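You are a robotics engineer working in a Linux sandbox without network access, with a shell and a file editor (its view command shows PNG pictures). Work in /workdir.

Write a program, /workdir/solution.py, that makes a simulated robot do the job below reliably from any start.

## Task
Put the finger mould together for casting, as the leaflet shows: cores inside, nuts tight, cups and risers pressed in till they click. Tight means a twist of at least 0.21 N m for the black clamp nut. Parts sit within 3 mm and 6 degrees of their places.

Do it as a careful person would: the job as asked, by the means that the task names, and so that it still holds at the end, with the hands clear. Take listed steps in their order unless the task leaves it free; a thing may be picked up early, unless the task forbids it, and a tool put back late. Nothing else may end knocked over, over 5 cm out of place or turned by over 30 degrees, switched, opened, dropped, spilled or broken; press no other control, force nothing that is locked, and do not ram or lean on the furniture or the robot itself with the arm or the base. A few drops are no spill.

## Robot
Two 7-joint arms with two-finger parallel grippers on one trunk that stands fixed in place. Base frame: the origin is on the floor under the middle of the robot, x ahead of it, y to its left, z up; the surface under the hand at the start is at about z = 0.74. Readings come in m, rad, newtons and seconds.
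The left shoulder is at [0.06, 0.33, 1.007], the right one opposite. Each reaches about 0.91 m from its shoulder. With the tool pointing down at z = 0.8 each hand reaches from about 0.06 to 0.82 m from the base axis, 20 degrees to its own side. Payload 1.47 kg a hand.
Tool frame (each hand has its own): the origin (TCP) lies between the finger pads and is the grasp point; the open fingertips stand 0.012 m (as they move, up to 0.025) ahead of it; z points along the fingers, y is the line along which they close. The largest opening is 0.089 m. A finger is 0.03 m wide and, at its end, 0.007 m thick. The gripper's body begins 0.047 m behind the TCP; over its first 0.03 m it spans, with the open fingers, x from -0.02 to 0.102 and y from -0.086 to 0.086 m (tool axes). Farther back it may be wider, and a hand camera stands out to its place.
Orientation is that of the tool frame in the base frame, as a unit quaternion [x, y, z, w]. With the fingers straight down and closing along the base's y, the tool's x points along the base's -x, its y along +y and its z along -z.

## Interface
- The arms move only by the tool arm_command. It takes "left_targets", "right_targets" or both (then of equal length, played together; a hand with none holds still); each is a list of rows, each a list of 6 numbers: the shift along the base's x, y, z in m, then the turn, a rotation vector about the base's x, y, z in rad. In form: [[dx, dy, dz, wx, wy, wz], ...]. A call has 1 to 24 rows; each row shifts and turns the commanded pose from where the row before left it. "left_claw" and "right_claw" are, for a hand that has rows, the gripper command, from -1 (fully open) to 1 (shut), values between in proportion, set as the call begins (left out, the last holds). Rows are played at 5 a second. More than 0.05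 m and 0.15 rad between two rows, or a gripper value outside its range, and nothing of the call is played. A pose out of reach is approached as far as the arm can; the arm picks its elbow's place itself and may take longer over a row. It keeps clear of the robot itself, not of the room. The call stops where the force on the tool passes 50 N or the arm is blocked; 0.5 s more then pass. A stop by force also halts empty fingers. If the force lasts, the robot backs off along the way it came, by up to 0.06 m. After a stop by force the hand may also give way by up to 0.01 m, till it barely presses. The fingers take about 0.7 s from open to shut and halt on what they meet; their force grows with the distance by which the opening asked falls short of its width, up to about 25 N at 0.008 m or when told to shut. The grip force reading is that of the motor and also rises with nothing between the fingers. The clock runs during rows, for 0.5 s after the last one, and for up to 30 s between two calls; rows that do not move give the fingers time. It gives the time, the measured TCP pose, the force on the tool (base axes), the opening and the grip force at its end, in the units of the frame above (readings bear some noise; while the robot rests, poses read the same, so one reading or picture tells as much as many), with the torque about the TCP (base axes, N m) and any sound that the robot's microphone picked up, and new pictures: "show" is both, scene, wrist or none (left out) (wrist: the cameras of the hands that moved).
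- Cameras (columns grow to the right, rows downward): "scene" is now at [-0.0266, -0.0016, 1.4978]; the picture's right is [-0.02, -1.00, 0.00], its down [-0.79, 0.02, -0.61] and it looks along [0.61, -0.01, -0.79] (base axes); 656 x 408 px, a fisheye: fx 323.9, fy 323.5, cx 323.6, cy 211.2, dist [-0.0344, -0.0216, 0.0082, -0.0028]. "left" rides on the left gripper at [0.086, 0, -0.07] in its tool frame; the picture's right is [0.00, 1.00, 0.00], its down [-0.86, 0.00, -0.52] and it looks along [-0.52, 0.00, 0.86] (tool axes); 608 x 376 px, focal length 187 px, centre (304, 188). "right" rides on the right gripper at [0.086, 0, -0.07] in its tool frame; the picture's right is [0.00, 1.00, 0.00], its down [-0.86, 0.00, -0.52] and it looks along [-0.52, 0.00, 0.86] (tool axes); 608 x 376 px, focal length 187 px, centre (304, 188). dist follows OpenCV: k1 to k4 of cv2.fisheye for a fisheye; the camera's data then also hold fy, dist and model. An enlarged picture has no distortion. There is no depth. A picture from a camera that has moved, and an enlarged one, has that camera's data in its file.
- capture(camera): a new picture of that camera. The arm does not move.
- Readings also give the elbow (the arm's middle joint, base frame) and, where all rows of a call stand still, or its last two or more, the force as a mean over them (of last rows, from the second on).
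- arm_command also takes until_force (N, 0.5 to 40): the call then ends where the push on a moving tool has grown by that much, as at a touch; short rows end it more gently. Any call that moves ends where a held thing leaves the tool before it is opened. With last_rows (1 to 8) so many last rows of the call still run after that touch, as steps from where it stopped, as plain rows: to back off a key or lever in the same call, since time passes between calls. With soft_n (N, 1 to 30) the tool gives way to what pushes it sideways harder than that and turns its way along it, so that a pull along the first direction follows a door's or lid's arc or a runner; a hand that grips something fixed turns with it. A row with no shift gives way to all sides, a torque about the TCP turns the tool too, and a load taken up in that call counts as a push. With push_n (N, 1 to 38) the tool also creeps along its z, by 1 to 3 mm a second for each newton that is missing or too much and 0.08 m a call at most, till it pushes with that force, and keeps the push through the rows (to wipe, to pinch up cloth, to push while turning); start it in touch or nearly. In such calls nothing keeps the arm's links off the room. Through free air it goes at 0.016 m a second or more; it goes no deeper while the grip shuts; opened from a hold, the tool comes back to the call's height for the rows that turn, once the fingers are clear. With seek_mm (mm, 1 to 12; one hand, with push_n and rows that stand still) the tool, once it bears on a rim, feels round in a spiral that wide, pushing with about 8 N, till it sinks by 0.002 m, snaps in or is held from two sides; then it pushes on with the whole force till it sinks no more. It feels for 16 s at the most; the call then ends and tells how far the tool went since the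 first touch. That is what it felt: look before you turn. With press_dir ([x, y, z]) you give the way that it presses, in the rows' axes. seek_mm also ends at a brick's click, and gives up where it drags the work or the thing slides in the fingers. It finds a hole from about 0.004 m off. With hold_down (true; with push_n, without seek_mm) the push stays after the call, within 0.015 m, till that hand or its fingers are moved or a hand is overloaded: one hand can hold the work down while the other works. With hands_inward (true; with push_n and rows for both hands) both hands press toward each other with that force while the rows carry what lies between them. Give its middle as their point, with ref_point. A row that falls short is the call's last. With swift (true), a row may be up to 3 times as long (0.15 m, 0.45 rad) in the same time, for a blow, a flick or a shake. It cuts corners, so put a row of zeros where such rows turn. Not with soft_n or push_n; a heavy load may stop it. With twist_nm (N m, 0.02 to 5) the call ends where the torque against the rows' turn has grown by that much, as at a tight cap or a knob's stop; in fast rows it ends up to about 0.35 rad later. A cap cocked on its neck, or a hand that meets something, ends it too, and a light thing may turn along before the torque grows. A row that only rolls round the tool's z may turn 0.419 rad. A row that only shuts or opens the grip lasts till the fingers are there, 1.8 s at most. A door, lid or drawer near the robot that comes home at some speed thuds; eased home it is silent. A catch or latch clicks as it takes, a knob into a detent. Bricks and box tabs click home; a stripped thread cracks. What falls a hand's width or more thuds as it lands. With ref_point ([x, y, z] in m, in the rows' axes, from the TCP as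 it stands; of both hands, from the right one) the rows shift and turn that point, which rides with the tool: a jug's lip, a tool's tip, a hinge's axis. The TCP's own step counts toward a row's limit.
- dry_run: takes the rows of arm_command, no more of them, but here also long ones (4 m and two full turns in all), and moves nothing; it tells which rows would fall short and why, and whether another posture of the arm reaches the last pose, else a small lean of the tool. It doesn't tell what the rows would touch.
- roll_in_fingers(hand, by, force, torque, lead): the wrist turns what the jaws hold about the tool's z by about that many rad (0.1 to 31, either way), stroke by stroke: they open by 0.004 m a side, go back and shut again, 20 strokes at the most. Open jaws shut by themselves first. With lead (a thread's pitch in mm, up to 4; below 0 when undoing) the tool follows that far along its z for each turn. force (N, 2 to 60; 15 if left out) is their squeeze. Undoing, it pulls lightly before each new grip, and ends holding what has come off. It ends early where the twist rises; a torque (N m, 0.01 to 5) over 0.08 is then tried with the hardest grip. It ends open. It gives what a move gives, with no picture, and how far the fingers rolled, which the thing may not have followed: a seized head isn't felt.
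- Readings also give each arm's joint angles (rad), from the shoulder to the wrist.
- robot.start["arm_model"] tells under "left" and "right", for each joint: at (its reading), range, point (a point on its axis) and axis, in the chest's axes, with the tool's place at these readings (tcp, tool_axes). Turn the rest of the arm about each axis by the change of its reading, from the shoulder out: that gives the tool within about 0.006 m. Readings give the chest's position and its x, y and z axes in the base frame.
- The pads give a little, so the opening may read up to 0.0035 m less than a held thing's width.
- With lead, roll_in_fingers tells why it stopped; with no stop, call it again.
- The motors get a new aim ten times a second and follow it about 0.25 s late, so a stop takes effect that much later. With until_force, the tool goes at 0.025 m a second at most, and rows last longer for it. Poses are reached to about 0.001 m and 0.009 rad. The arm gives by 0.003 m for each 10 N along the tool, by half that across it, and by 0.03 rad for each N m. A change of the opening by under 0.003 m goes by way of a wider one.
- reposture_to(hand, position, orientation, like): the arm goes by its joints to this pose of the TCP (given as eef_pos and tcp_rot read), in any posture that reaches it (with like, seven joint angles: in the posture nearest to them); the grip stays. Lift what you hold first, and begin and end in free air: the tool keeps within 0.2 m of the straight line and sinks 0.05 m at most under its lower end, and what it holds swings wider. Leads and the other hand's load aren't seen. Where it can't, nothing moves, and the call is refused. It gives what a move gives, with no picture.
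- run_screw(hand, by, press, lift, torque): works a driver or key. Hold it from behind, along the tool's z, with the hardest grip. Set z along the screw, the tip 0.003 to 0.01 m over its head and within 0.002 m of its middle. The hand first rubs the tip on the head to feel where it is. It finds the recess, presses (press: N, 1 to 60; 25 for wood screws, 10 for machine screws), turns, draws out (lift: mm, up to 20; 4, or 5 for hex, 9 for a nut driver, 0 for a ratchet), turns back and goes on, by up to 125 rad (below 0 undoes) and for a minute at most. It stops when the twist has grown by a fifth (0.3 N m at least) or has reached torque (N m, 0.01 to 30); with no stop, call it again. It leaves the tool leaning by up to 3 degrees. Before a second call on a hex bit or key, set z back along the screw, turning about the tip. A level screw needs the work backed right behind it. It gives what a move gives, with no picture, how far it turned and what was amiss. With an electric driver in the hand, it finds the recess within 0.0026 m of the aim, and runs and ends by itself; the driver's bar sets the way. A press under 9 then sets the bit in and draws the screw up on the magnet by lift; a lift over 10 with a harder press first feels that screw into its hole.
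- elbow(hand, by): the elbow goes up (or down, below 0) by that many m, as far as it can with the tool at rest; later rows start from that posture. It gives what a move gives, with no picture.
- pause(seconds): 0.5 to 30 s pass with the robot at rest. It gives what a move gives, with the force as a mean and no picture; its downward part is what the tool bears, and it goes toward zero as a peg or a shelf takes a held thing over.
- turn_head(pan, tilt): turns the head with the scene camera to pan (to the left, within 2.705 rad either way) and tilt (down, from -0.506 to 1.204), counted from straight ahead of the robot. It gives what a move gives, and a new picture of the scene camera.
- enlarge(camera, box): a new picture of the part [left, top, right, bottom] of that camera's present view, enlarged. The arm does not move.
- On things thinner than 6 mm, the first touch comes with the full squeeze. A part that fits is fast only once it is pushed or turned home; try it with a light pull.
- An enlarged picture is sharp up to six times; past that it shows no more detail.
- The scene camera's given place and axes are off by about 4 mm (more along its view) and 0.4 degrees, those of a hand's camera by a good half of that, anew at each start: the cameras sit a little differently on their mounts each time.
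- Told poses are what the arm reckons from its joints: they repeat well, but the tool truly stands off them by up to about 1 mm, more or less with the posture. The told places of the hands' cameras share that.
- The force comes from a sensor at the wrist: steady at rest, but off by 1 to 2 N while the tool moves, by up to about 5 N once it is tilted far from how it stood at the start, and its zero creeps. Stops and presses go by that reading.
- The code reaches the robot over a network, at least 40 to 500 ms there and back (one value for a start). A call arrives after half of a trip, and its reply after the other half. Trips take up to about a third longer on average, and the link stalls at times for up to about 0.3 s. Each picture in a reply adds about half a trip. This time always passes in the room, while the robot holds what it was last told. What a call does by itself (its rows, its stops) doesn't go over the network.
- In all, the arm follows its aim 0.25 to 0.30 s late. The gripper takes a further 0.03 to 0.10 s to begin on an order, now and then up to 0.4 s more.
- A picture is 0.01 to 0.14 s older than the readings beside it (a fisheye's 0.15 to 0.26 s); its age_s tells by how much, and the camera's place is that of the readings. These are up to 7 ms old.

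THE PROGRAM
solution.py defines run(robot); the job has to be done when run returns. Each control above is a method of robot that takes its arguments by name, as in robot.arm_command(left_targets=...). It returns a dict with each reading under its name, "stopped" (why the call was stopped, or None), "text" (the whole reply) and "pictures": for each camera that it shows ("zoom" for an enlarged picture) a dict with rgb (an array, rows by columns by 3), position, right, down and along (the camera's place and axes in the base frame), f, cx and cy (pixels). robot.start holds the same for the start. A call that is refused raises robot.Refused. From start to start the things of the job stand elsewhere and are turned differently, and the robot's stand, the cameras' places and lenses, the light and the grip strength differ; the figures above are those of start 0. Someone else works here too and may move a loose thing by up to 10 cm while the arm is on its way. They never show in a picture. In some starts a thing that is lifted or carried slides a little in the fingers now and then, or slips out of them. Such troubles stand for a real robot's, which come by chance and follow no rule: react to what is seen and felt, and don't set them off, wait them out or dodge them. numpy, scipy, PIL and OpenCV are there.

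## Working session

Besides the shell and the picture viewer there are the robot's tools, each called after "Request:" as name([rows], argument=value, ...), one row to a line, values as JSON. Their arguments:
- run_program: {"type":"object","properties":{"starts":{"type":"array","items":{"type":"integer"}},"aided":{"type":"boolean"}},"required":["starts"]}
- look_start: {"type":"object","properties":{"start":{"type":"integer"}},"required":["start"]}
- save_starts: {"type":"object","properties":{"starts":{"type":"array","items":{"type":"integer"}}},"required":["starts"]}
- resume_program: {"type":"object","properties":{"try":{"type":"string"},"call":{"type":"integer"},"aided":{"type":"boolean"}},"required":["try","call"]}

Start 0 reads:
time_s: 0.0
left_eef_pos: [0.4271, 0.1776, 1.0316]
left_tcp_rot: [0.0, 1.0, 0.0, 0.0]
left_contact_force: [0.0, 0.0, 0.0]
left_moment: [0.0, 0.0, 0.0]
left_opening: 0.0888
left_gripper_force: 0.1
left_joint angles: [0.684, -0.284, -0.257, 2.138, -0.073, 1.279, -2.683]
left_elbow: [0.0418, 0.3609, 1.3019]
right_eef_pos: [0.4727, -0.2564, 0.9842]
right_tcp_rot: [0.0, 1.0, 0.0, 0.0]
right_contact_force: [0.0, 0.0, 0.0]
right_moment: [0.0, 0.0, 0.0]
right_opening: 0.0888
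right_gripper_force: 0.0
right_joint angles: [1.358, -0.396, -1.052, 2.169, -0.367, 1.201, -2.662]
right_elbow: [0.0859, -0.426, 1.287]
chest position: [-0.0, 0.0002, 1.0071]
chest axes: [[1.0, 0.0004, 0.0], [-0.0004, 1.0, 0.0], [0.0, 0.0, 1.0]]
head pan, tilt: [-0.021, 0.916]
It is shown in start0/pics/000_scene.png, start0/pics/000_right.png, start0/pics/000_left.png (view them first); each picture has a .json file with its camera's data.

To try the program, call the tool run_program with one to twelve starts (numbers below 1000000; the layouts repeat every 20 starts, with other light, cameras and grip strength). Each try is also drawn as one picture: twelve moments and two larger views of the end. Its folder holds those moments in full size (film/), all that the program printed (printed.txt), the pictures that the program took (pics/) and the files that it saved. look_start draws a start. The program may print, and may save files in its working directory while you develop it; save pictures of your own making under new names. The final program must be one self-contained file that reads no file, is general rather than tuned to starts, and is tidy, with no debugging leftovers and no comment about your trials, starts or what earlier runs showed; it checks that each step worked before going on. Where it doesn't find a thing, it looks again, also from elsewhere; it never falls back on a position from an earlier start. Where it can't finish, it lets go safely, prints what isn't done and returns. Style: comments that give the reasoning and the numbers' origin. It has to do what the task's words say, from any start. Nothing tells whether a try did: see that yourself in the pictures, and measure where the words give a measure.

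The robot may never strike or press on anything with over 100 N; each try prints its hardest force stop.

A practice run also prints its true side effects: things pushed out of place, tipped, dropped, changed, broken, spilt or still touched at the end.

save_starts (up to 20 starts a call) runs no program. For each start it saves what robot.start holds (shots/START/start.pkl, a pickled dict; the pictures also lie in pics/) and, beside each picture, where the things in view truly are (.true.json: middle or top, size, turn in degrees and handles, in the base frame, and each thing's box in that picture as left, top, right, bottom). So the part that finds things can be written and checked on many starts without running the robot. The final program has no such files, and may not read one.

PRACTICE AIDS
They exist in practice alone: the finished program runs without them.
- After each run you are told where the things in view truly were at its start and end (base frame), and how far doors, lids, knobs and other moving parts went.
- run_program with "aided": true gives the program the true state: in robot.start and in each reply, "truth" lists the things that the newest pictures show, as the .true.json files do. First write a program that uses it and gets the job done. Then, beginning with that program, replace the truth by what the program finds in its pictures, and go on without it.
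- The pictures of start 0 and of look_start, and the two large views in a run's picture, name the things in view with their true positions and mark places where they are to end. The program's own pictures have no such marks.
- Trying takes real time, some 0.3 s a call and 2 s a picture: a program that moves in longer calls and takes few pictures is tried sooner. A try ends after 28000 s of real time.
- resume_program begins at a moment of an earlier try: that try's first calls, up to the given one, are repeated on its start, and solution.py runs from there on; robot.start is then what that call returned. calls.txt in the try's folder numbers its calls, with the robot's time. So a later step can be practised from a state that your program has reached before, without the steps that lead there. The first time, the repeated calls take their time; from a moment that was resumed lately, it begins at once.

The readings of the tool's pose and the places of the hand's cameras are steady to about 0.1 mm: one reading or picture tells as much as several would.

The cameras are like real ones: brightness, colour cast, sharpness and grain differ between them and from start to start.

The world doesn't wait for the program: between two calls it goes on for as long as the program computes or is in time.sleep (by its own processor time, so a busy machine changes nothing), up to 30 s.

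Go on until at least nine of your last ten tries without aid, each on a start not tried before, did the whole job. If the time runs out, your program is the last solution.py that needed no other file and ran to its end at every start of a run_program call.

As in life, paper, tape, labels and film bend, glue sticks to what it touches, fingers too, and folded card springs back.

```bash
cd /workdir; ls -laR . | head -50; nproc; free -g; python3 -c "import numpy, scipy, cv2, PIL; print(numpy.__version__, scipy.__version__, cv2.__version__, PIL.__version__)"; pip list 2>/dev/null
```

```text
.:
total 16
drwxr-xr-x  4 agent agent 4096 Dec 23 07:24 .
drwxr-xr-x 22 root  root  4096 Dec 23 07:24 ..
drwxr-xr-x  2 agent agent 4096 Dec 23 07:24 pics
drwxr-xr-x  3 agent agent 4096 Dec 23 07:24 start0

./pics:
total 8
drwxr-xr-x 2 agent agent 4096 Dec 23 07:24 .
drwxr-xr-x 4 agent agent 4096 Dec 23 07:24 ..

./start0:
total 12
drwxr-xr-x 3 agent agent 4096 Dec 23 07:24 .
drwxr-xr-x 4 agent agent 4096 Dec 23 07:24 ..
drwxr-xr-x 2 agent agent 4096 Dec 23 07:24 pics

./start0/pics:
total 1044
drwxr-xr-x 2 agent agent   4096 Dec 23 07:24 .
drwxr-xr-x 3 agent agent   4096 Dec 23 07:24 ..
-rw-r--r-- 1 agent agent    194 Jan  1  1970 000_left.json
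-rw-r--r-- 1 agent agent 327235 Jan  1  1970 000_left.png
-rw-r--r-- 1 agent agent    195 Jan  1  1970 000_right.json
-rw-r--r-- 1 agent agent 349740 Jan  1  1970 000_right.png
-rw-r--r-- 1 agent agent    277 Jan  1  1970 000_scene.json
-rw-r--r-- 1 agent agent 364935 Jan  1  1970 000_scene.png
2
               total        used        free      shared  buff/cache   available
Mem:               3           0           3           0           0           3
Swap:              0           0           0
2.3.5 1.16.1 4.12.0 12.3.0
```

View /workdir/start0/pics/000_scene.png

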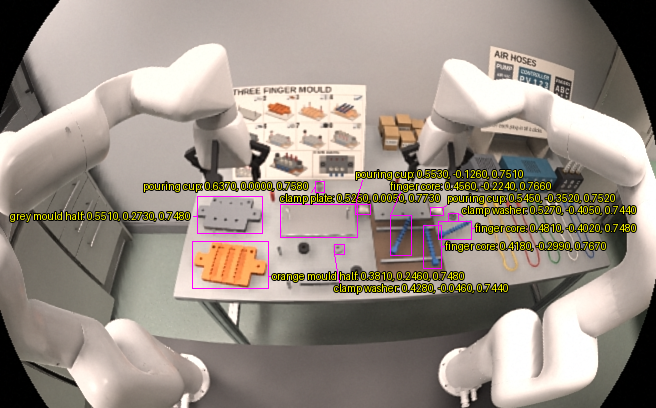

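View /workdir/start0/pics/000_right.png

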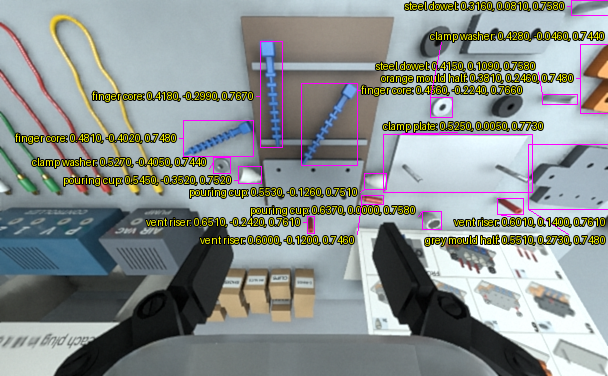

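View /workdir/start0/pics/000_left.png

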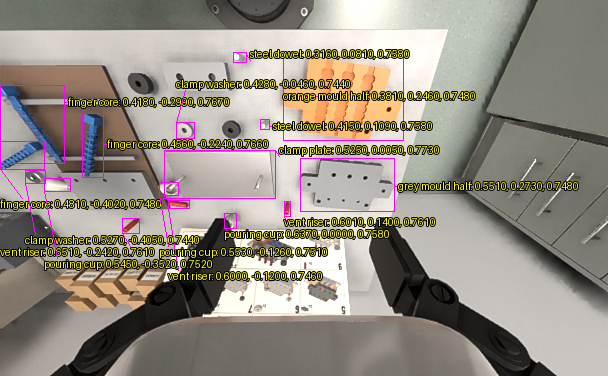

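Request:
save_starts(starts=[0,1,2,3,4,5,6,7,8,9,10,11,12,13,14,15,16,17,18,19])

```text
shots/0: start.pkl, pics/000_scene.true.json, pics/000_right.true.json, pics/000_left.true.json
shots/1: start.pkl, pics/000_scene.true.json, pics/000_right.true.json, pics/000_left.true.json
shots/2: start.pkl, pics/000_scene.true.json, pics/000_right.true.json, pics/000_left.true.json
shots/3: start.pkl, pics/000_scene.true.json, pics/000_right.true.json, pics/000_left.true.json
shots/4: start.pkl, pics/000_scene.true.json, pics/000_right.true.json, pics/000_left.true.json
shots/5: start.pkl, pics/000_scene.true.json, pics/000_right.true.json, pics/000_left.true.json
shots/6: start.pkl, pics/000_scene.true.json, pics/000_right.true.json, pics/000_left.true.json
shots/7: start.pkl, pics/000_scene.true.json, pics/000_right.true.json, pics/000_left.true.json
shots/8: start.pkl, pics/000_scene.true.json, pics/000_right.true.json, pics/000_left.true.json
shots/9: start.pkl, pics/000_scene.true.json, pics/000_right.true.json, pics/000_left.true.json
shots/10: start.pkl, pics/000_scene.true.json, pics/000_right.true.json, pics/000_left.true.json
shots/11: start.pkl, pics/000_scene.true.json, pics/000_right.true.json, pics/000_left.true.json
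shots/12: start.pkl, pics/000_scene.true.json, pics/000_right.true.json, pics/000_left.true.json
shots/13: start.pkl, pics/000_scene.true.json, pics/000_right.true.json, pics/000_left.true.json
shots/14: start.pkl, pics/000_scene.true.json, pics/000_right.true.json, pics/000_left.true.json
shots/15: start.pkl, pics/000_scene.true.json, pics/000_right.true.json, pics/000_left.true.json
shots/16: start.pkl, pics/000_scene.true.json, pics/000_right.true.json, pics/000_left.true.json
shots/17: start.pkl, pics/000_scene.true.json, pics/000_right.true.json, pics/000_left.true.json
shots/18: start.pkl, pics/000_scene.true.json, pics/000_right.true.json, pics/000_left.true.json
shots/19: start.pkl, pics/000_scene.true.json, pics/000_right.true.json, pics/000_left.true.json
```

```bash
cd /workdir; cat start0/pics/*.json; ls -R shots | head -40; cat shots/0/pics/*.true.json | head -300
```

```text
{"position": [0.3417, 0.178, 1.1013], "right": [0.0011, 1.0, 0.0024], "down": [0.8561, -0.0022, 0.5168], "along": [0.5168, 0.0015, -0.8561], "f": 187.1, "cx": 304.0, "cy": 188.0, "age_s": 0.108}{"position": [0.3876, -0.257, 1.0547], "right": [0.0001, 1.0, 0.0031], "down": [0.8559, -0.0017, 0.5173], "along": [0.5173, 0.0025, -0.8559], "f": 187.1, "cx": 304.0, "cy": 188.0, "age_s": 0.112}{"position": [-0.0266, -0.0016, 1.4978], "right": [-0.0209, -0.9998, 0.0], "down": [-0.793, 0.0166, -0.609], "along": [0.6089, -0.0127, -0.7932], "f": 323.9, "cx": 323.6, "cy": 211.2, "fy": 323.5, "dist": [-0.0344, -0.0216, 0.0082, -0.0028], "model": "fisheye", "age_s": 0.188}shots:
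0
1
10
11
12
13
14
15
16
17
18
19
2
3
4
5
6
7
8
9

shots/0:
pics
start.pkl

shots/0/pics:
000_left.json
000_left.png
000_left.true.json
000_right.json
000_right.png
000_right.true.json
000_scene.json
000_scene.png
000_scene.true.json

shots/1:
pics
start.pkl
{"time_s": 0.0, "things": [{"name": "clamp plate", "centre": [0.525, 0.005, 0.773], "size": [0.21, 0.11, 0.066], "yaw": -90.0, "tilt": 0, "foot_top_z": [0.74, 0.806], "box": [164, 150, 275, 198]}, {"name": "orange mould half", "centre": [0.381, 0.246, 0.748], "size": [0.204, 0.116, 0.016], "yaw": -97.0, "tilt": 0, "foot_top_z": [0.74, 0.756], "box": [283, 57, 403, 140]}, {"name": "grey mould half", "centre": [0.551, 0.273, 0.748], "size": [0.204, 0.116, 0.016], "yaw": -96.0, "tilt": 0, "foot_top_z": [0.74, 0.756], "box": [300, 158, 394, 211]}, {"name": "finger core", "centre": [0.418, -0.299, 0.767], "size": [0.016, 0.132, 0.018], "yaw": -88.0, "tilt": 0, "foot_top_z": [0.758, 0.776], "box": [0, 85, 64, 163]}, {"name": "finger core", "centre": [0.456, -0.224, 0.766], "size": [0.016, 0.132, 0.018], "yaw": -121.0, "tilt": 7, "foot_top_z": [0.749, 0.782], "box": [82, 113, 103, 177]}, {"name": "finger core", "centre": [0.481, -0.402, 0.748], "size": [0.016, 0.132, 0.018], "yaw": -158.0, "tilt": 1, "foot_top_z": [0.738, 0.758], "box": [0, 141, 44, 169]}, {"name": "steel dowel", "centre": [0.415, 0.109, 0.758], "size": [0.01, 0.01, 0.036], "yaw": 147.0, "tilt": 0, "foot_top_z": [0.74, 0.776], "box": [260, 119, 269, 129]}, {"name": "clamp washer", "centre": [0.428, -0.046, 0.744], "size": [0.028, 0.028, 0.009], "yaw": -143.0, "tilt": 0, "foot_top_z": [0.74, 0.749], "box": [176, 122, 194, 138]}, {"name": "steel dowel", "centre": [0.316, 0.081, 0.758], "size": [0.01, 0.01, 0.036], "yaw": -54.0, "tilt": 0, "foot_top_z": [0.74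, 0.776], "box": [233, 52, 246, 62]}, {"name": "clamp washer", "centre": [0.527, -0.405, 0.744], "size": [0.028, 0.028, 0.009], "yaw": -173.0, "tilt": 0, "foot_top_z": [0.74, 0.749], "box": [25, 170, 45, 183]}, {"name": "pouring cup", "centre": [0.553, -0.126, 0.751], "size": [0.027, 0.026, 0.037], "yaw": -167.0, "tilt": 68, "foot_top_z": [0.728, 0.775], "box": [159, 182, 178, 195]}, {"name": "vent riser", "centre": [0.601, 0.14, 0.761], "size": [0.013, 0.013, 0.043], "yaw": 0.0, "tilt": 0, "foot_top_z": [0.74, 0.783], "box": [284, 201, 290, 216]}, {"name": "pouring cup", "centre": [0.637, 0.0, 0.758], "size": [0.027, 0.026, 0.037], "yaw": -18.0, "tilt": 0, "foot_top_z": [0.74, 0.777], "box": [224, 213, 236, 228]}, {"name": "vent riser", "centre": [0.651, -0.242, 0.761], "size": [0.013, 0.013, 0.043], "yaw": -28.0, "tilt": 0, "foot_top_z": [0.74, 0.783], "box": [122, 218, 139, 233]}, {"name": "pouring cup", "centre": [0.545, -0.352, 0.752], "size": [0.027, 0.026, 0.037], "yaw": -34.0, "tilt": 69, "foot_top_z": [0.73, 0.774], "box": [44, 178, 70, 191]}, {"name": "vent riser", "centre": [0.6, -0.12, 0.746], "size": [0.013, 0.013, 0.043], "yaw": -11.0, "tilt": 90, "foot_top_z": [0.738, 0.754], "box": [168, 200, 189, 208]}]}{"time_s": 0.0, "things": [{"name": "clamp plate", "centre": [0.525, 0.005, 0.773], "size": [0.21, 0.11, 0.066], "yaw": -90.0, "tilt": 0, "foot_top_z": [0.74, 0.806], "box": [383, 134, 532, 192]}, {"name": "orange mould half", "centre": [0.381, 0.246, 0.748], "size": [0.204, 0.116, 0.016], "yaw": -97.0, "tilt": 0, "foot_top_z": [0.74, 0.756], "box": [580, 44, 608, 113]}, {"name": "grey mould half", "centre": [0.551, 0.273, 0.748], "size": [0.204, 0.116, 0.016], "yaw": -96.0, "tilt": 0, "foot_top_z": [0.74, 0.756], "box": [528, 144, 608, 209]}, {"name": "finger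 core", "centre": [0.418, -0.299, 0.767], "size": [0.016, 0.132, 0.018], "yaw": -88.0, "tilt": 0, "foot_top_z": [0.758, 0.776], "box": [260, 41, 282, 147]}, {"name": "finger core", "centre": [0.456, -0.224, 0.766], "size": [0.016, 0.132, 0.018], "yaw": -121.0, "tilt": 7, "foot_top_z": [0.749, 0.782], "box": [301, 83, 357, 165]}, {"name": "finger core", "centre": [0.481, -0.402, 0.748], "size": [0.016, 0.132, 0.018], "yaw": -158.0, "tilt": 1, "foot_top_z": [0.738, 0.758], "box": [183, 120, 253, 156]}, {"name": "steel dowel", "centre": [0.415, 0.109, 0.758], "size": [0.01, 0.01, 0.036], "yaw": 147.0, "tilt": 0, "foot_top_z": [0.74, 0.776], "box": [542, 94, 577, 104]}, {"name": "clamp washer", "centre": [0.428, -0.046, 0.744], "size": [0.028, 0.028, 0.009], "yaw": -143.0, "tilt": 0, "foot_top_z": [0.74, 0.749], "box": [430, 97, 452, 117]}, {"name": "steel dowel", "centre": [0.316, 0.081, 0.758], "size": [0.01, 0.01, 0.036], "yaw": -54.0, "tilt": 0, "foot_top_z": [0.74, 0.776], "box": [571, 0, 608, 15]}, {"name": "clamp washer", "centre": [0.527, -0.405, 0.744], "size": [0.028, 0.028, 0.009], "yaw": -173.0, "tilt": 0, "foot_top_z": [0.74, 0.749], "box": [213, 157, 230, 173]}, {"name": "pouring cup", "centre": [0.553, -0.126, 0.751], "size": [0.027, 0.026, 0.037], "yaw": -167.0, "tilt": 68, "foot_top_z": [0.728, 0.775], "box": [364, 173, 386, 189]}, {"name": "vent riser", "centre": [0.601, 0.14, 0.761], "size": [0.013, 0.013, 0.043], "yaw": 0.0, "tilt": 0, "foot_top_z": [0.74, 0.783], "box": [497, 198, 523, 214]}, {"name": "pouring cup", "centre": [0.637, 0.0, 0.758], "size": [0.027, 0.026, 0.037], "yaw": -18.0, "tilt": 0, "foot_top_z": [0.74, 0.777], "box": [422, 211, 441, 229]}, {"name": "vent riser", "centre": [0.651, -0.242, 0.761], "size": [0.013, 0.013, 0.043], "yaw": -28.0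, "tilt": 0, "foot_top_z": [0.74, 0.783], "box": [307, 216, 314, 233]}, {"name": "pouring cup", "centre": [0.545, -0.352, 0.752], "size": [0.027, 0.026, 0.037], "yaw": -34.0, "tilt": 69, "foot_top_z": [0.73, 0.774], "box": [238, 166, 261, 183]}, {"name": "vent riser", "centre": [0.6, -0.12, 0.746], "size": [0.013, 0.013, 0.043], "yaw": -11.0, "tilt": 90, "foot_top_z": [0.738, 0.754], "box": [361, 195, 383, 204]}]}{"time_s": 0.0, "things": [{"name": "clamp plate", "centre": [0.525, 0.005, 0.773], "size": [0.21, 0.11, 0.066], "yaw": -90.0, "tilt": 0, "foot_top_z": [0.74, 0.806], "box": [280, 204, 357, 237]}, {"name": "orange mould half", "centre": [0.381, 0.246, 0.748], "size": [0.204, 0.116, 0.016], "yaw": -97.0, "tilt": 0, "foot_top_z": [0.74, 0.756], "box": [192, 241, 268, 288]}, {"name": "grey mould half", "centre": [0.551, 0.273, 0.748], "size": [0.204, 0.116, 0.016], "yaw": -96.0, "tilt": 0, "foot_top_z": [0.74, 0.756], "box": [197, 196, 262, 233]}, {"name": "finger core", "centre": [0.418, -0.299, 0.767], "size": [0.016, 0.132, 0.018], "yaw": -88.0, "tilt": 0, "foot_top_z": [0.758, 0.776], "box": [423, 225, 441, 268]}, {"name": "finger core", "centre": [0.456, -0.224, 0.766], "size": [0.016, 0.132, 0.018], "yaw": -121.0, "tilt": 7, "foot_top_z": [0.749, 0.782], "box": [390, 215, 411, 255]}, {"name": "finger core", "centre": [0.481, -0.402, 0.748], "size": [0.016, 0.132, 0.018], "yaw": -158.0, "tilt": 1, "foot_top_z": [0.738, 0.758], "box": [438, 221, 471, 239]}, {"name": "steel dowel", "centre": [0.415, 0.109, 0.758], "size": [0.01, 0.01, 0.036], "yaw": 147.0, "tilt": 0, "foot_top_z": [0.74, 0.776]}, {"name": "clamp washer", "centre": [0.428, -0.046, 0.744], "size": [0.028, 0.028, 0.009], "yaw": -143.0, "tilt": 0, "foot_top_z": [0.74, 0.749], "box": [334, 244, 344,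 254]}, {"name": "steel dowel", "centre": [0.316, 0.081, 0.758], "size": [0.01, 0.01, 0.036], "yaw": -54.0, "tilt": 0, "foot_top_z": [0.74, 0.776]}, {"name": "clamp washer", "centre": [0.527, -0.405, 0.744], "size": [0.028, 0.028, 0.009], "yaw": -173.0, "tilt": 0, "foot_top_z": [0.74, 0.749], "box": [448, 213, 458, 221]}, {"name": "pouring cup", "centre": [0.553, -0.126, 0.751], "size": [0.027, 0.026, 0.037], "yaw": -167.0, "tilt": 68, "foot_top_z": [0.728, 0.775], "box": [355, 204, 370, 214]}, {"name": "vent riser", "centre": [0.601, 0.14, 0.761], "size": [0.013, 0.013, 0.043], "yaw": 0.0, "tilt": 0, "foot_top_z": [0.74, 0.783]}, {"name": "pouring cup", "centre": [0.637, 0.0, 0.758], "size": [0.027, 0.026, 0.037], "yaw": -18.0, "tilt": 0, "foot_top_z": [0.74, 0.777], "box": [315, 181, 324, 192]}, {"name": "vent riser", "centre": [0.651, -0.242, 0.761], "size": [0.013, 0.013, 0.043], "yaw": -28.0, "tilt": 0, "foot_top_z": [0.74, 0.783]}, {"name": "pouring cup", "centre": [0.545, -0.352, 0.752], "size": [0.027, 0.026, 0.037], "yaw": -34.0, "tilt": 69, "foot_top_z": [0.73, 0.774], "box": [430, 207, 443, 215]}, {"name": "vent riser", "centre": [0.6, -0.12, 0.746], "size": [0.013, 0.013, 0.043], "yaw": -11.0, "tilt": 90, "foot_top_z": [0.738, 0.754]}]}
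```

```bash
cd /workdir; cat > solution.py <<'EOF'
import numpy as np
def run(robot):
    print(robot.start.keys())
    print(robot.start['arm_model'])
    print(robot.start['text'])
    print([m for m in dir(robot) if not m.startswith('_')])
    r=robot.enlarge(camera='scene', box=[228,80,372,182])
    print(r['text'])
    robot.enlarge(camera='scene', box=[230,82,310,135])
    robot.enlarge(camera='scene', box=[295,82,375,135])
    robot.enlarge(camera='scene', box=[230,125,310,180])
    robot.enlarge(camera='scene', box=[295,125,375,180])
    robot.enlarge(camera='scene', box=[180,170,380,300])
    robot.enlarge(camera='scene', box=[330,170,500,300])
EOF
python3 - <<'EOF'
import pickle
d=pickle.load(open('/workdir/shots/0/start.pkl','rb'))
for k,v in d.items():
    if k=='pictures':
        for c,p in v.items(): print(c,{a:(b if a!='rgb' else b.shape) for a,b in p.items()})
    else: print(k,v)
EOF
```

```text
stopped None
text time_s: 0.0
left_eef_pos: [0.4271, 0.1776, 1.0316]
left_tcp_rot: [0.0, 1.0, 0.0, 0.0]
left_contact_force: [0.0, 0.0, 0.0]
left_moment: [0.0, 0.0, 0.0]
left_opening: 0.0888
left_gripper_force: 0.1
left_joint angles: [0.684, -0.284, -0.257, 2.138, -0.073, 1.279, -2.683]
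left_elbow: [0.0418, 0.3609, 1.3019]
right_eef_pos: [0.4727, -0.2564, 0.9842]
right_tcp_rot: [0.0, 1.0, 0.0, 0.0]
right_contact_force: [0.0, 0.0, 0.0]
right_moment: [0.0, 0.0, 0.0]
right_opening: 0.0888
right_gripper_force: 0.0
right_joint angles: [1.358, -0.396, -1.052, 2.169, -0.367, 1.201, -2.662]
right_elbow: [0.0859, -0.426, 1.287]
chest position: [-0.0, 0.0002, 1.0071]
chest axes: [[1.0, 0.0004, 0.0], [-0.0004, 1.0, 0.0], [0.0, 0.0, 1.0]]
head pan, tilt: [-0.021, 0.916]
time_s 0.0
left_eef_pos [0.4271, 0.1776, 1.0316]
left_tcp_rot [0.0, 1.0, 0.0, 0.0]
left_contact_force [0.0, 0.0, 0.0]
left_moment [0.0, 0.0, 0.0]
left_opening 0.0888
left_gripper_force 0.1
left_joint angles [0.684, -0.284, -0.257, 2.138, -0.073, 1.279, -2.683]
left_elbow [0.0418, 0.3609, 1.3019]
right_eef_pos [0.4727, -0.2564, 0.9842]
right_tcp_rot [0.0, 1.0, 0.0, 0.0]
right_contact_force [0.0, 0.0, 0.0]
right_moment [0.0, 0.0, 0.0]
right_opening 0.0888
right_gripper_force 0.0
right_joint angles [1.358, -0.396, -1.052, 2.169, -0.367, 1.201, -2.662]
right_elbow [0.0859, -0.426, 1.287]
chest position [-0.0, 0.0002, 1.0071]
chest axes [[1.0, 0.0004, 0.0], [-0.0004, 1.0, 0.0], [0.0, 0.0, 1.0]]
head pan, tilt [-0.021, 0.916]
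scene {'position': array([-0.0266, -0.0016,  1.4978]), 'right': array([-0.0209, -0.9998,  0.    ]), 'down': array([-0.793 ,  0.0166, -0.609 ]), 'along': array([ 0.6089, -0.0127, -0.7932]), 'f': 323.9, 'cx': 323.6, 'cy': 211.2, 'fy': 323.5, 'dist': array([-0.0344, -0.0216,  0.0082, -0.0028]), 'model': 'fisheye', 'age_s': 0.188, 'rgb': (408, 656, 3)}
right {'position': array([ 0.3876, -0.257 ,  1.0547]), 'right': array([1.0e-04, 1.0e+00, 3.1e-03]), 'down': array([ 0.8559, -0.0017,  0.5173]), 'along': array([ 0.5173,  0.0025, -0.8559]), 'f': 187.1, 'cx': 304.0, 'cy': 188.0, 'age_s': 0.112, 'rgb': (376, 608, 3)}
left {'position': array([0.3417, 0.178 , 1.1013]), 'right': array([0.0011, 1.    , 0.0024]), 'down': array([ 0.8561, -0.0022,  0.5168]), 'along': array([ 0.5168,  0.0015, -0.8561]), 'f': 187.1, 'cx': 304.0, 'cy': 188.0, 'age_s': 0.108, 'rgb': (376, 608, 3)}
arm_model {'left': {'at': [0.68399, -0.28397, -0.25587, 2.13785, -0.07383, 1.27968, -2.68292], 'range': [[-3.05433, 3.05433], [-2.02458, 2.05949], [-3.05433, 3.05433], [-0.05236, 3.15905], [-3.05433, 3.05433], [-1.65806, 3.10669], [-3.05433, 3.05433]], 'point': [[0.06, 0.33, 0.0], [0.06, 0.33, 0.0], [-0.0036, 0.3819, 0.2813], [0.0426, 0.3614, 0.2955], [0.3591, 0.2112, 0.2712], [0.3591, 0.2112, 0.2712], [0.4272, 0.1775, 0.1742]], 'axis': [[0.0, 0.0, -1.0], [0.6319, 0.7751, 0.0], [0.2171, -0.177, -0.96], [0.423, 0.9033, -0.0709], [-0.8586, 0.4246, 0.2871], [0.4432, 0.8964, -0.0002], [0.0001, 0.0002, 1.0]], 'slides': [False, False, False, False, False, False, False], 'tcp': [0.4272, 0.1775, 0.0244], 'tool_axes': [[-1.0, 0.0005, 0.0001], [0.0005, 1.0, -0.0002], [-0.0001, -0.0002, -1.0]]}, 'right': {'at': [1.35839, -0.39549, -1.05243, 2.1691, -0.36739, 1.20009, -2.66233], 'range': [[-3.05433, 3.05433], [-2.02458, 2.05949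], [-3.05433, 3.05433], [-0.05236, 3.15905], [-3.05433, 3.05433], [-1.65806, 3.10669], [-3.05433, 3.05433]], 'point': [[0.06, -0.33, 0.0], [0.06, -0.33, 0.0], [0.0362, -0.4404, 0.2704], [0.0858, -0.4265, 0.2804], [0.4052, -0.2918, 0.2238], [0.4052, -0.2918, 0.2238], [0.4726, -0.2567, 0.1269]], 'axis': [[0.0, 0.0, 1.0], [-0.9775, 0.2108, 0.0], [-0.0812, -0.3767, 0.9228], [-0.3154, 0.888, 0.3347], [0.827, 0.4302, -0.362], [-0.4615, 0.8872, -0.0001], [0.0003, 0.0001, -1.0]], 'slides': [False, False, False, False, False, False, False], 'tcp': [0.4726, -0.2567, -0.0229], 'tool_axes': [[-1.0, -0.0005, -0.0003], [-0.0005, 1.0, 0.0001], [0.0003, 0.0001, -1.0]]}}
```

Request:
run_program(starts=[0], aided=true)

```text
start 0: the program ran to its end; ended at 4 s after 7 calls; force stops 0; side effects: none; picture: runs/002_start0/film.png
truly, at the start (base frame, m): clamp plate middle [0.525, 0.005, 0.773], turned -90.0 degrees; orange mould half middle [0.381, 0.246, 0.748], turned -97.0 degrees; grey mould half middle [0.551, 0.273, 0.748], turned -96.0 degrees; finger core middle [0.418, -0.299, 0.767], turned -88.0 degrees; finger core middle [0.456, -0.224, 0.766], turned -121.0 degrees; finger core middle [0.481, -0.402, 0.748], turned -158.0 degrees; steel dowel middle [0.415, 0.109, 0.758], turned 147.0 degrees; clamp washer middle [0.428, -0.046, 0.744], turned -143.0 degrees; steel dowel middle [0.316, 0.081, 0.758], turned -54.0 degrees; clamp washer middle [0.527, -0.405, 0.744], turned -173.0 degrees; pouring cup middle [0.553, -0.126, 0.751], turned -167.0 degrees; vent riser middle [0.601, 0.14, 0.761], turned 0.0 degrees; pouring cup middle [0.637, 0.0, 0.758], turned -18.0 degrees; vent riser middle [0.651, -0.242, 0.761], turned -28.0 degrees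; pouring cup middle [0.545, -0.352, 0.752], turned -34.0 degrees; vent riser middle [0.6, -0.12, 0.746], turned -11.0 degrees
truly, at the end (base frame, m): clamp plate middle [0.525, 0.005, 0.773], turned -90.0 degrees; orange mould half middle [0.381, 0.246, 0.748], turned -97.0 degrees; grey mould half middle [0.551, 0.273, 0.748], turned -96.0 degrees; finger core middle [0.418, -0.299, 0.767], turned -88.0 degrees; finger core middle [0.456, -0.224, 0.766], turned -121.0 degrees; finger core middle [0.481, -0.402, 0.748], turned -158.0 degrees; steel dowel middle [0.415, 0.109, 0.758], turned 147.0 degrees; clamp washer middle [0.428, -0.046, 0.744], turned -143.0 degrees; steel dowel middle [0.316, 0.081, 0.758], turned -54.0 degrees; clamp washer middle [0.527, -0.405, 0.744], turned -173.0 degrees; pouring cup middle [0.553, -0.126, 0.751], turned -167.0 degrees; vent riser middle [0.601, 0.14, 0.761], turned 0.0 degrees; pouring cup middle [0.637, 0.0, 0.758], turned -18.0 degrees; vent riser middle [0.651, -0.242, 0.761], turned -28.0 degrees; pouring cup middle [0.545, -0.352, 0.752], turned -34.0 degrees; vent riser middle [0.6, -0.12, 0.746], turned -11.0 degrees
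 'right_elbow', 'chest position', 'chest axes', 'head pan, tilt', 'truth', 'pictures', 'arm_model'])
{'left': {'at': [0.68399, -0.28397, -0.25587, 2.13785, -0.07383, 1.27968, -2.68292], 'range': [[-3.05433, 3.05433], [-2.02458, 2.05949], [-3.05433, 3.05433], [-0.05236, 3.15905], [-3.05433, 3.05433], [-1.65806, 3.10669], [-3.05433, 3.05433]], 'point': [[0.06, 0.33, 0.0], [0.06, 0.33, 0.0], [-0.0036, 0.3819, 0.2813], [0.0426, 0.3614, 0.2955], [0.3591, 0.2112, 0.2712], [0.3591, 0.2112, 0.2712], [0.4272, 0.1775, 0.1742]], 'axis': [[0.0, 0.0, -1.0], [0.6319, 0.7751, 0.0], [0.2171, -0.177, -0.96], [0.423, 0.9033, -0.0709], [-0.8586, 0.4246, 0.2871], [0.4432, 0.8964, -0.0002], [0.0001, 0.0002, 1.0]], 'slides': [False, False, False, False, False, False, False], 'tcp': [0.4272, 0.1775, 0.0244], 'tool_axes': [[-1.0, 0.0005, 0.0001], [0.0005, 1.0, -0.0002], [-0.0001, -0.0002, -1.0]]}, 'right': {'at': [1.35839, -0.39549, -1.05243, 2.1691, -0.36739, 1.20009, -2.66233], 'range': [[-3.05433, 3.05433], [-2.02458, 2.05949], [-3.05433, 3.05433], [-0.05236, 3.15905], [-3.05433, 3.05433], [-1.65806, 3.10669], [-3.05433, 3.05433]], 'point': [[0.06, -0.33, 0.0], [0.06, -0.33, 0.0], [0.0362, -0.4404, 0.2704], [0.0858, -0.4265, 0.2804], [0.4052, -0.2918, 0.2238], [0.4052, -0.2918, 0.2238], [0.4726, -0.2567, 0.1269]], 'axis': [[0.0, 0.0, 1.0], [-0.9775, 0.2108, 0.0], [-0.0812, -0.3767, 0.9228], [-0.3154, 0.888, 0.3347], [0.827, 0.4302, -0.362], [-0.4615, 0.8872, -0.0001], [0.0003, 0.0001, -1.0]], 'slides': [False, False, False, False, False, False, False], 'tcp': [0.4726, -0.2567, -0.0229], 'tool_axes': [[-1.0, -0.0005, -0.0003], [-0.0005, 1.0, 0.0001], [0.0003, 0.0001, -1.0]]}}
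time_s: 0.0
left_eef_pos: [0.4271, 0.1776, 1.0316]
left_tcp_rot: [0.0, 1.0, 0.0, 0.0]
left_contact_force: [0.0, 0.0, 0.0]
left_moment: [0.0, 0.0, 0.0]
left_opening: 0.0888
left_gripper_force: 0.1
left_joint angles: [0.684, -0.284, -0.257, 2.138, -0.073, 1.279, -2.683]
left_elbow: [0.0418, 0.3609, 1.3019]
right_eef_pos: [0.4727, -0.2564, 0.9842]
right_tcp_rot: [0.0, 1.0, 0.0, 0.0]
right_contact_force: [0.0, 0.0, 0.0]
right_moment: [0.0, 0.0, 0.0]
right_opening: 0.0888
right_gripper_force: 0.0
right_joint angles: [1.358, -0.396, -1.052, 2.169, -0.367, 1.201, -2.662]
right_elbow: [0.0859, -0.426, 1.287]
chest position: [-0.0, 0.0002, 1.0071]
chest axes: [[1.0, 0.0004, 0.0], [-0.0004, 1.0, 0.0], [0.0, 0.0, 1.0]]
head pan, tilt: [-0.021, 0.916]
['Refused', 'start']
4.15 times; it has an f, cx and cy of its own
```

```bash
cd /workdir; ls -R runs; cat runs/002_start0/calls.txt
```

```text
runs:
002_start0

runs/002_start0:
calls.txt
film
film.png
pics
printed.txt
solution.py

runs/002_start0/film:
00_0s.png
01_0s.png
02_0s.png
03_0s.png
04_0s.png
05_0s.png
06_4s.png
07_4s.png
08_4s.png
09_4s.png
10_4s.png
11_4s.png

runs/002_start0/pics:
000_left.json
000_left.png
000_right.json
000_right.png
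000_scene.json
000_scene.png
001_zoom.json
001_zoom.png
002_zoom.json
002_zoom.png
003_zoom.json
003_zoom.png
004_zoom.json
004_zoom.png
005_zoom.json
005_zoom.png
006_zoom.json
006_zoom.png
007_zoom.json
007_zoom.png
1 0.2 s enlarge
2 0.8 s enlarge
3 1.4 s enlarge
4 2.1 s enlarge
5 2.7 s enlarge
6 3.3 s enlarge
7 3.9 s enlarge
```

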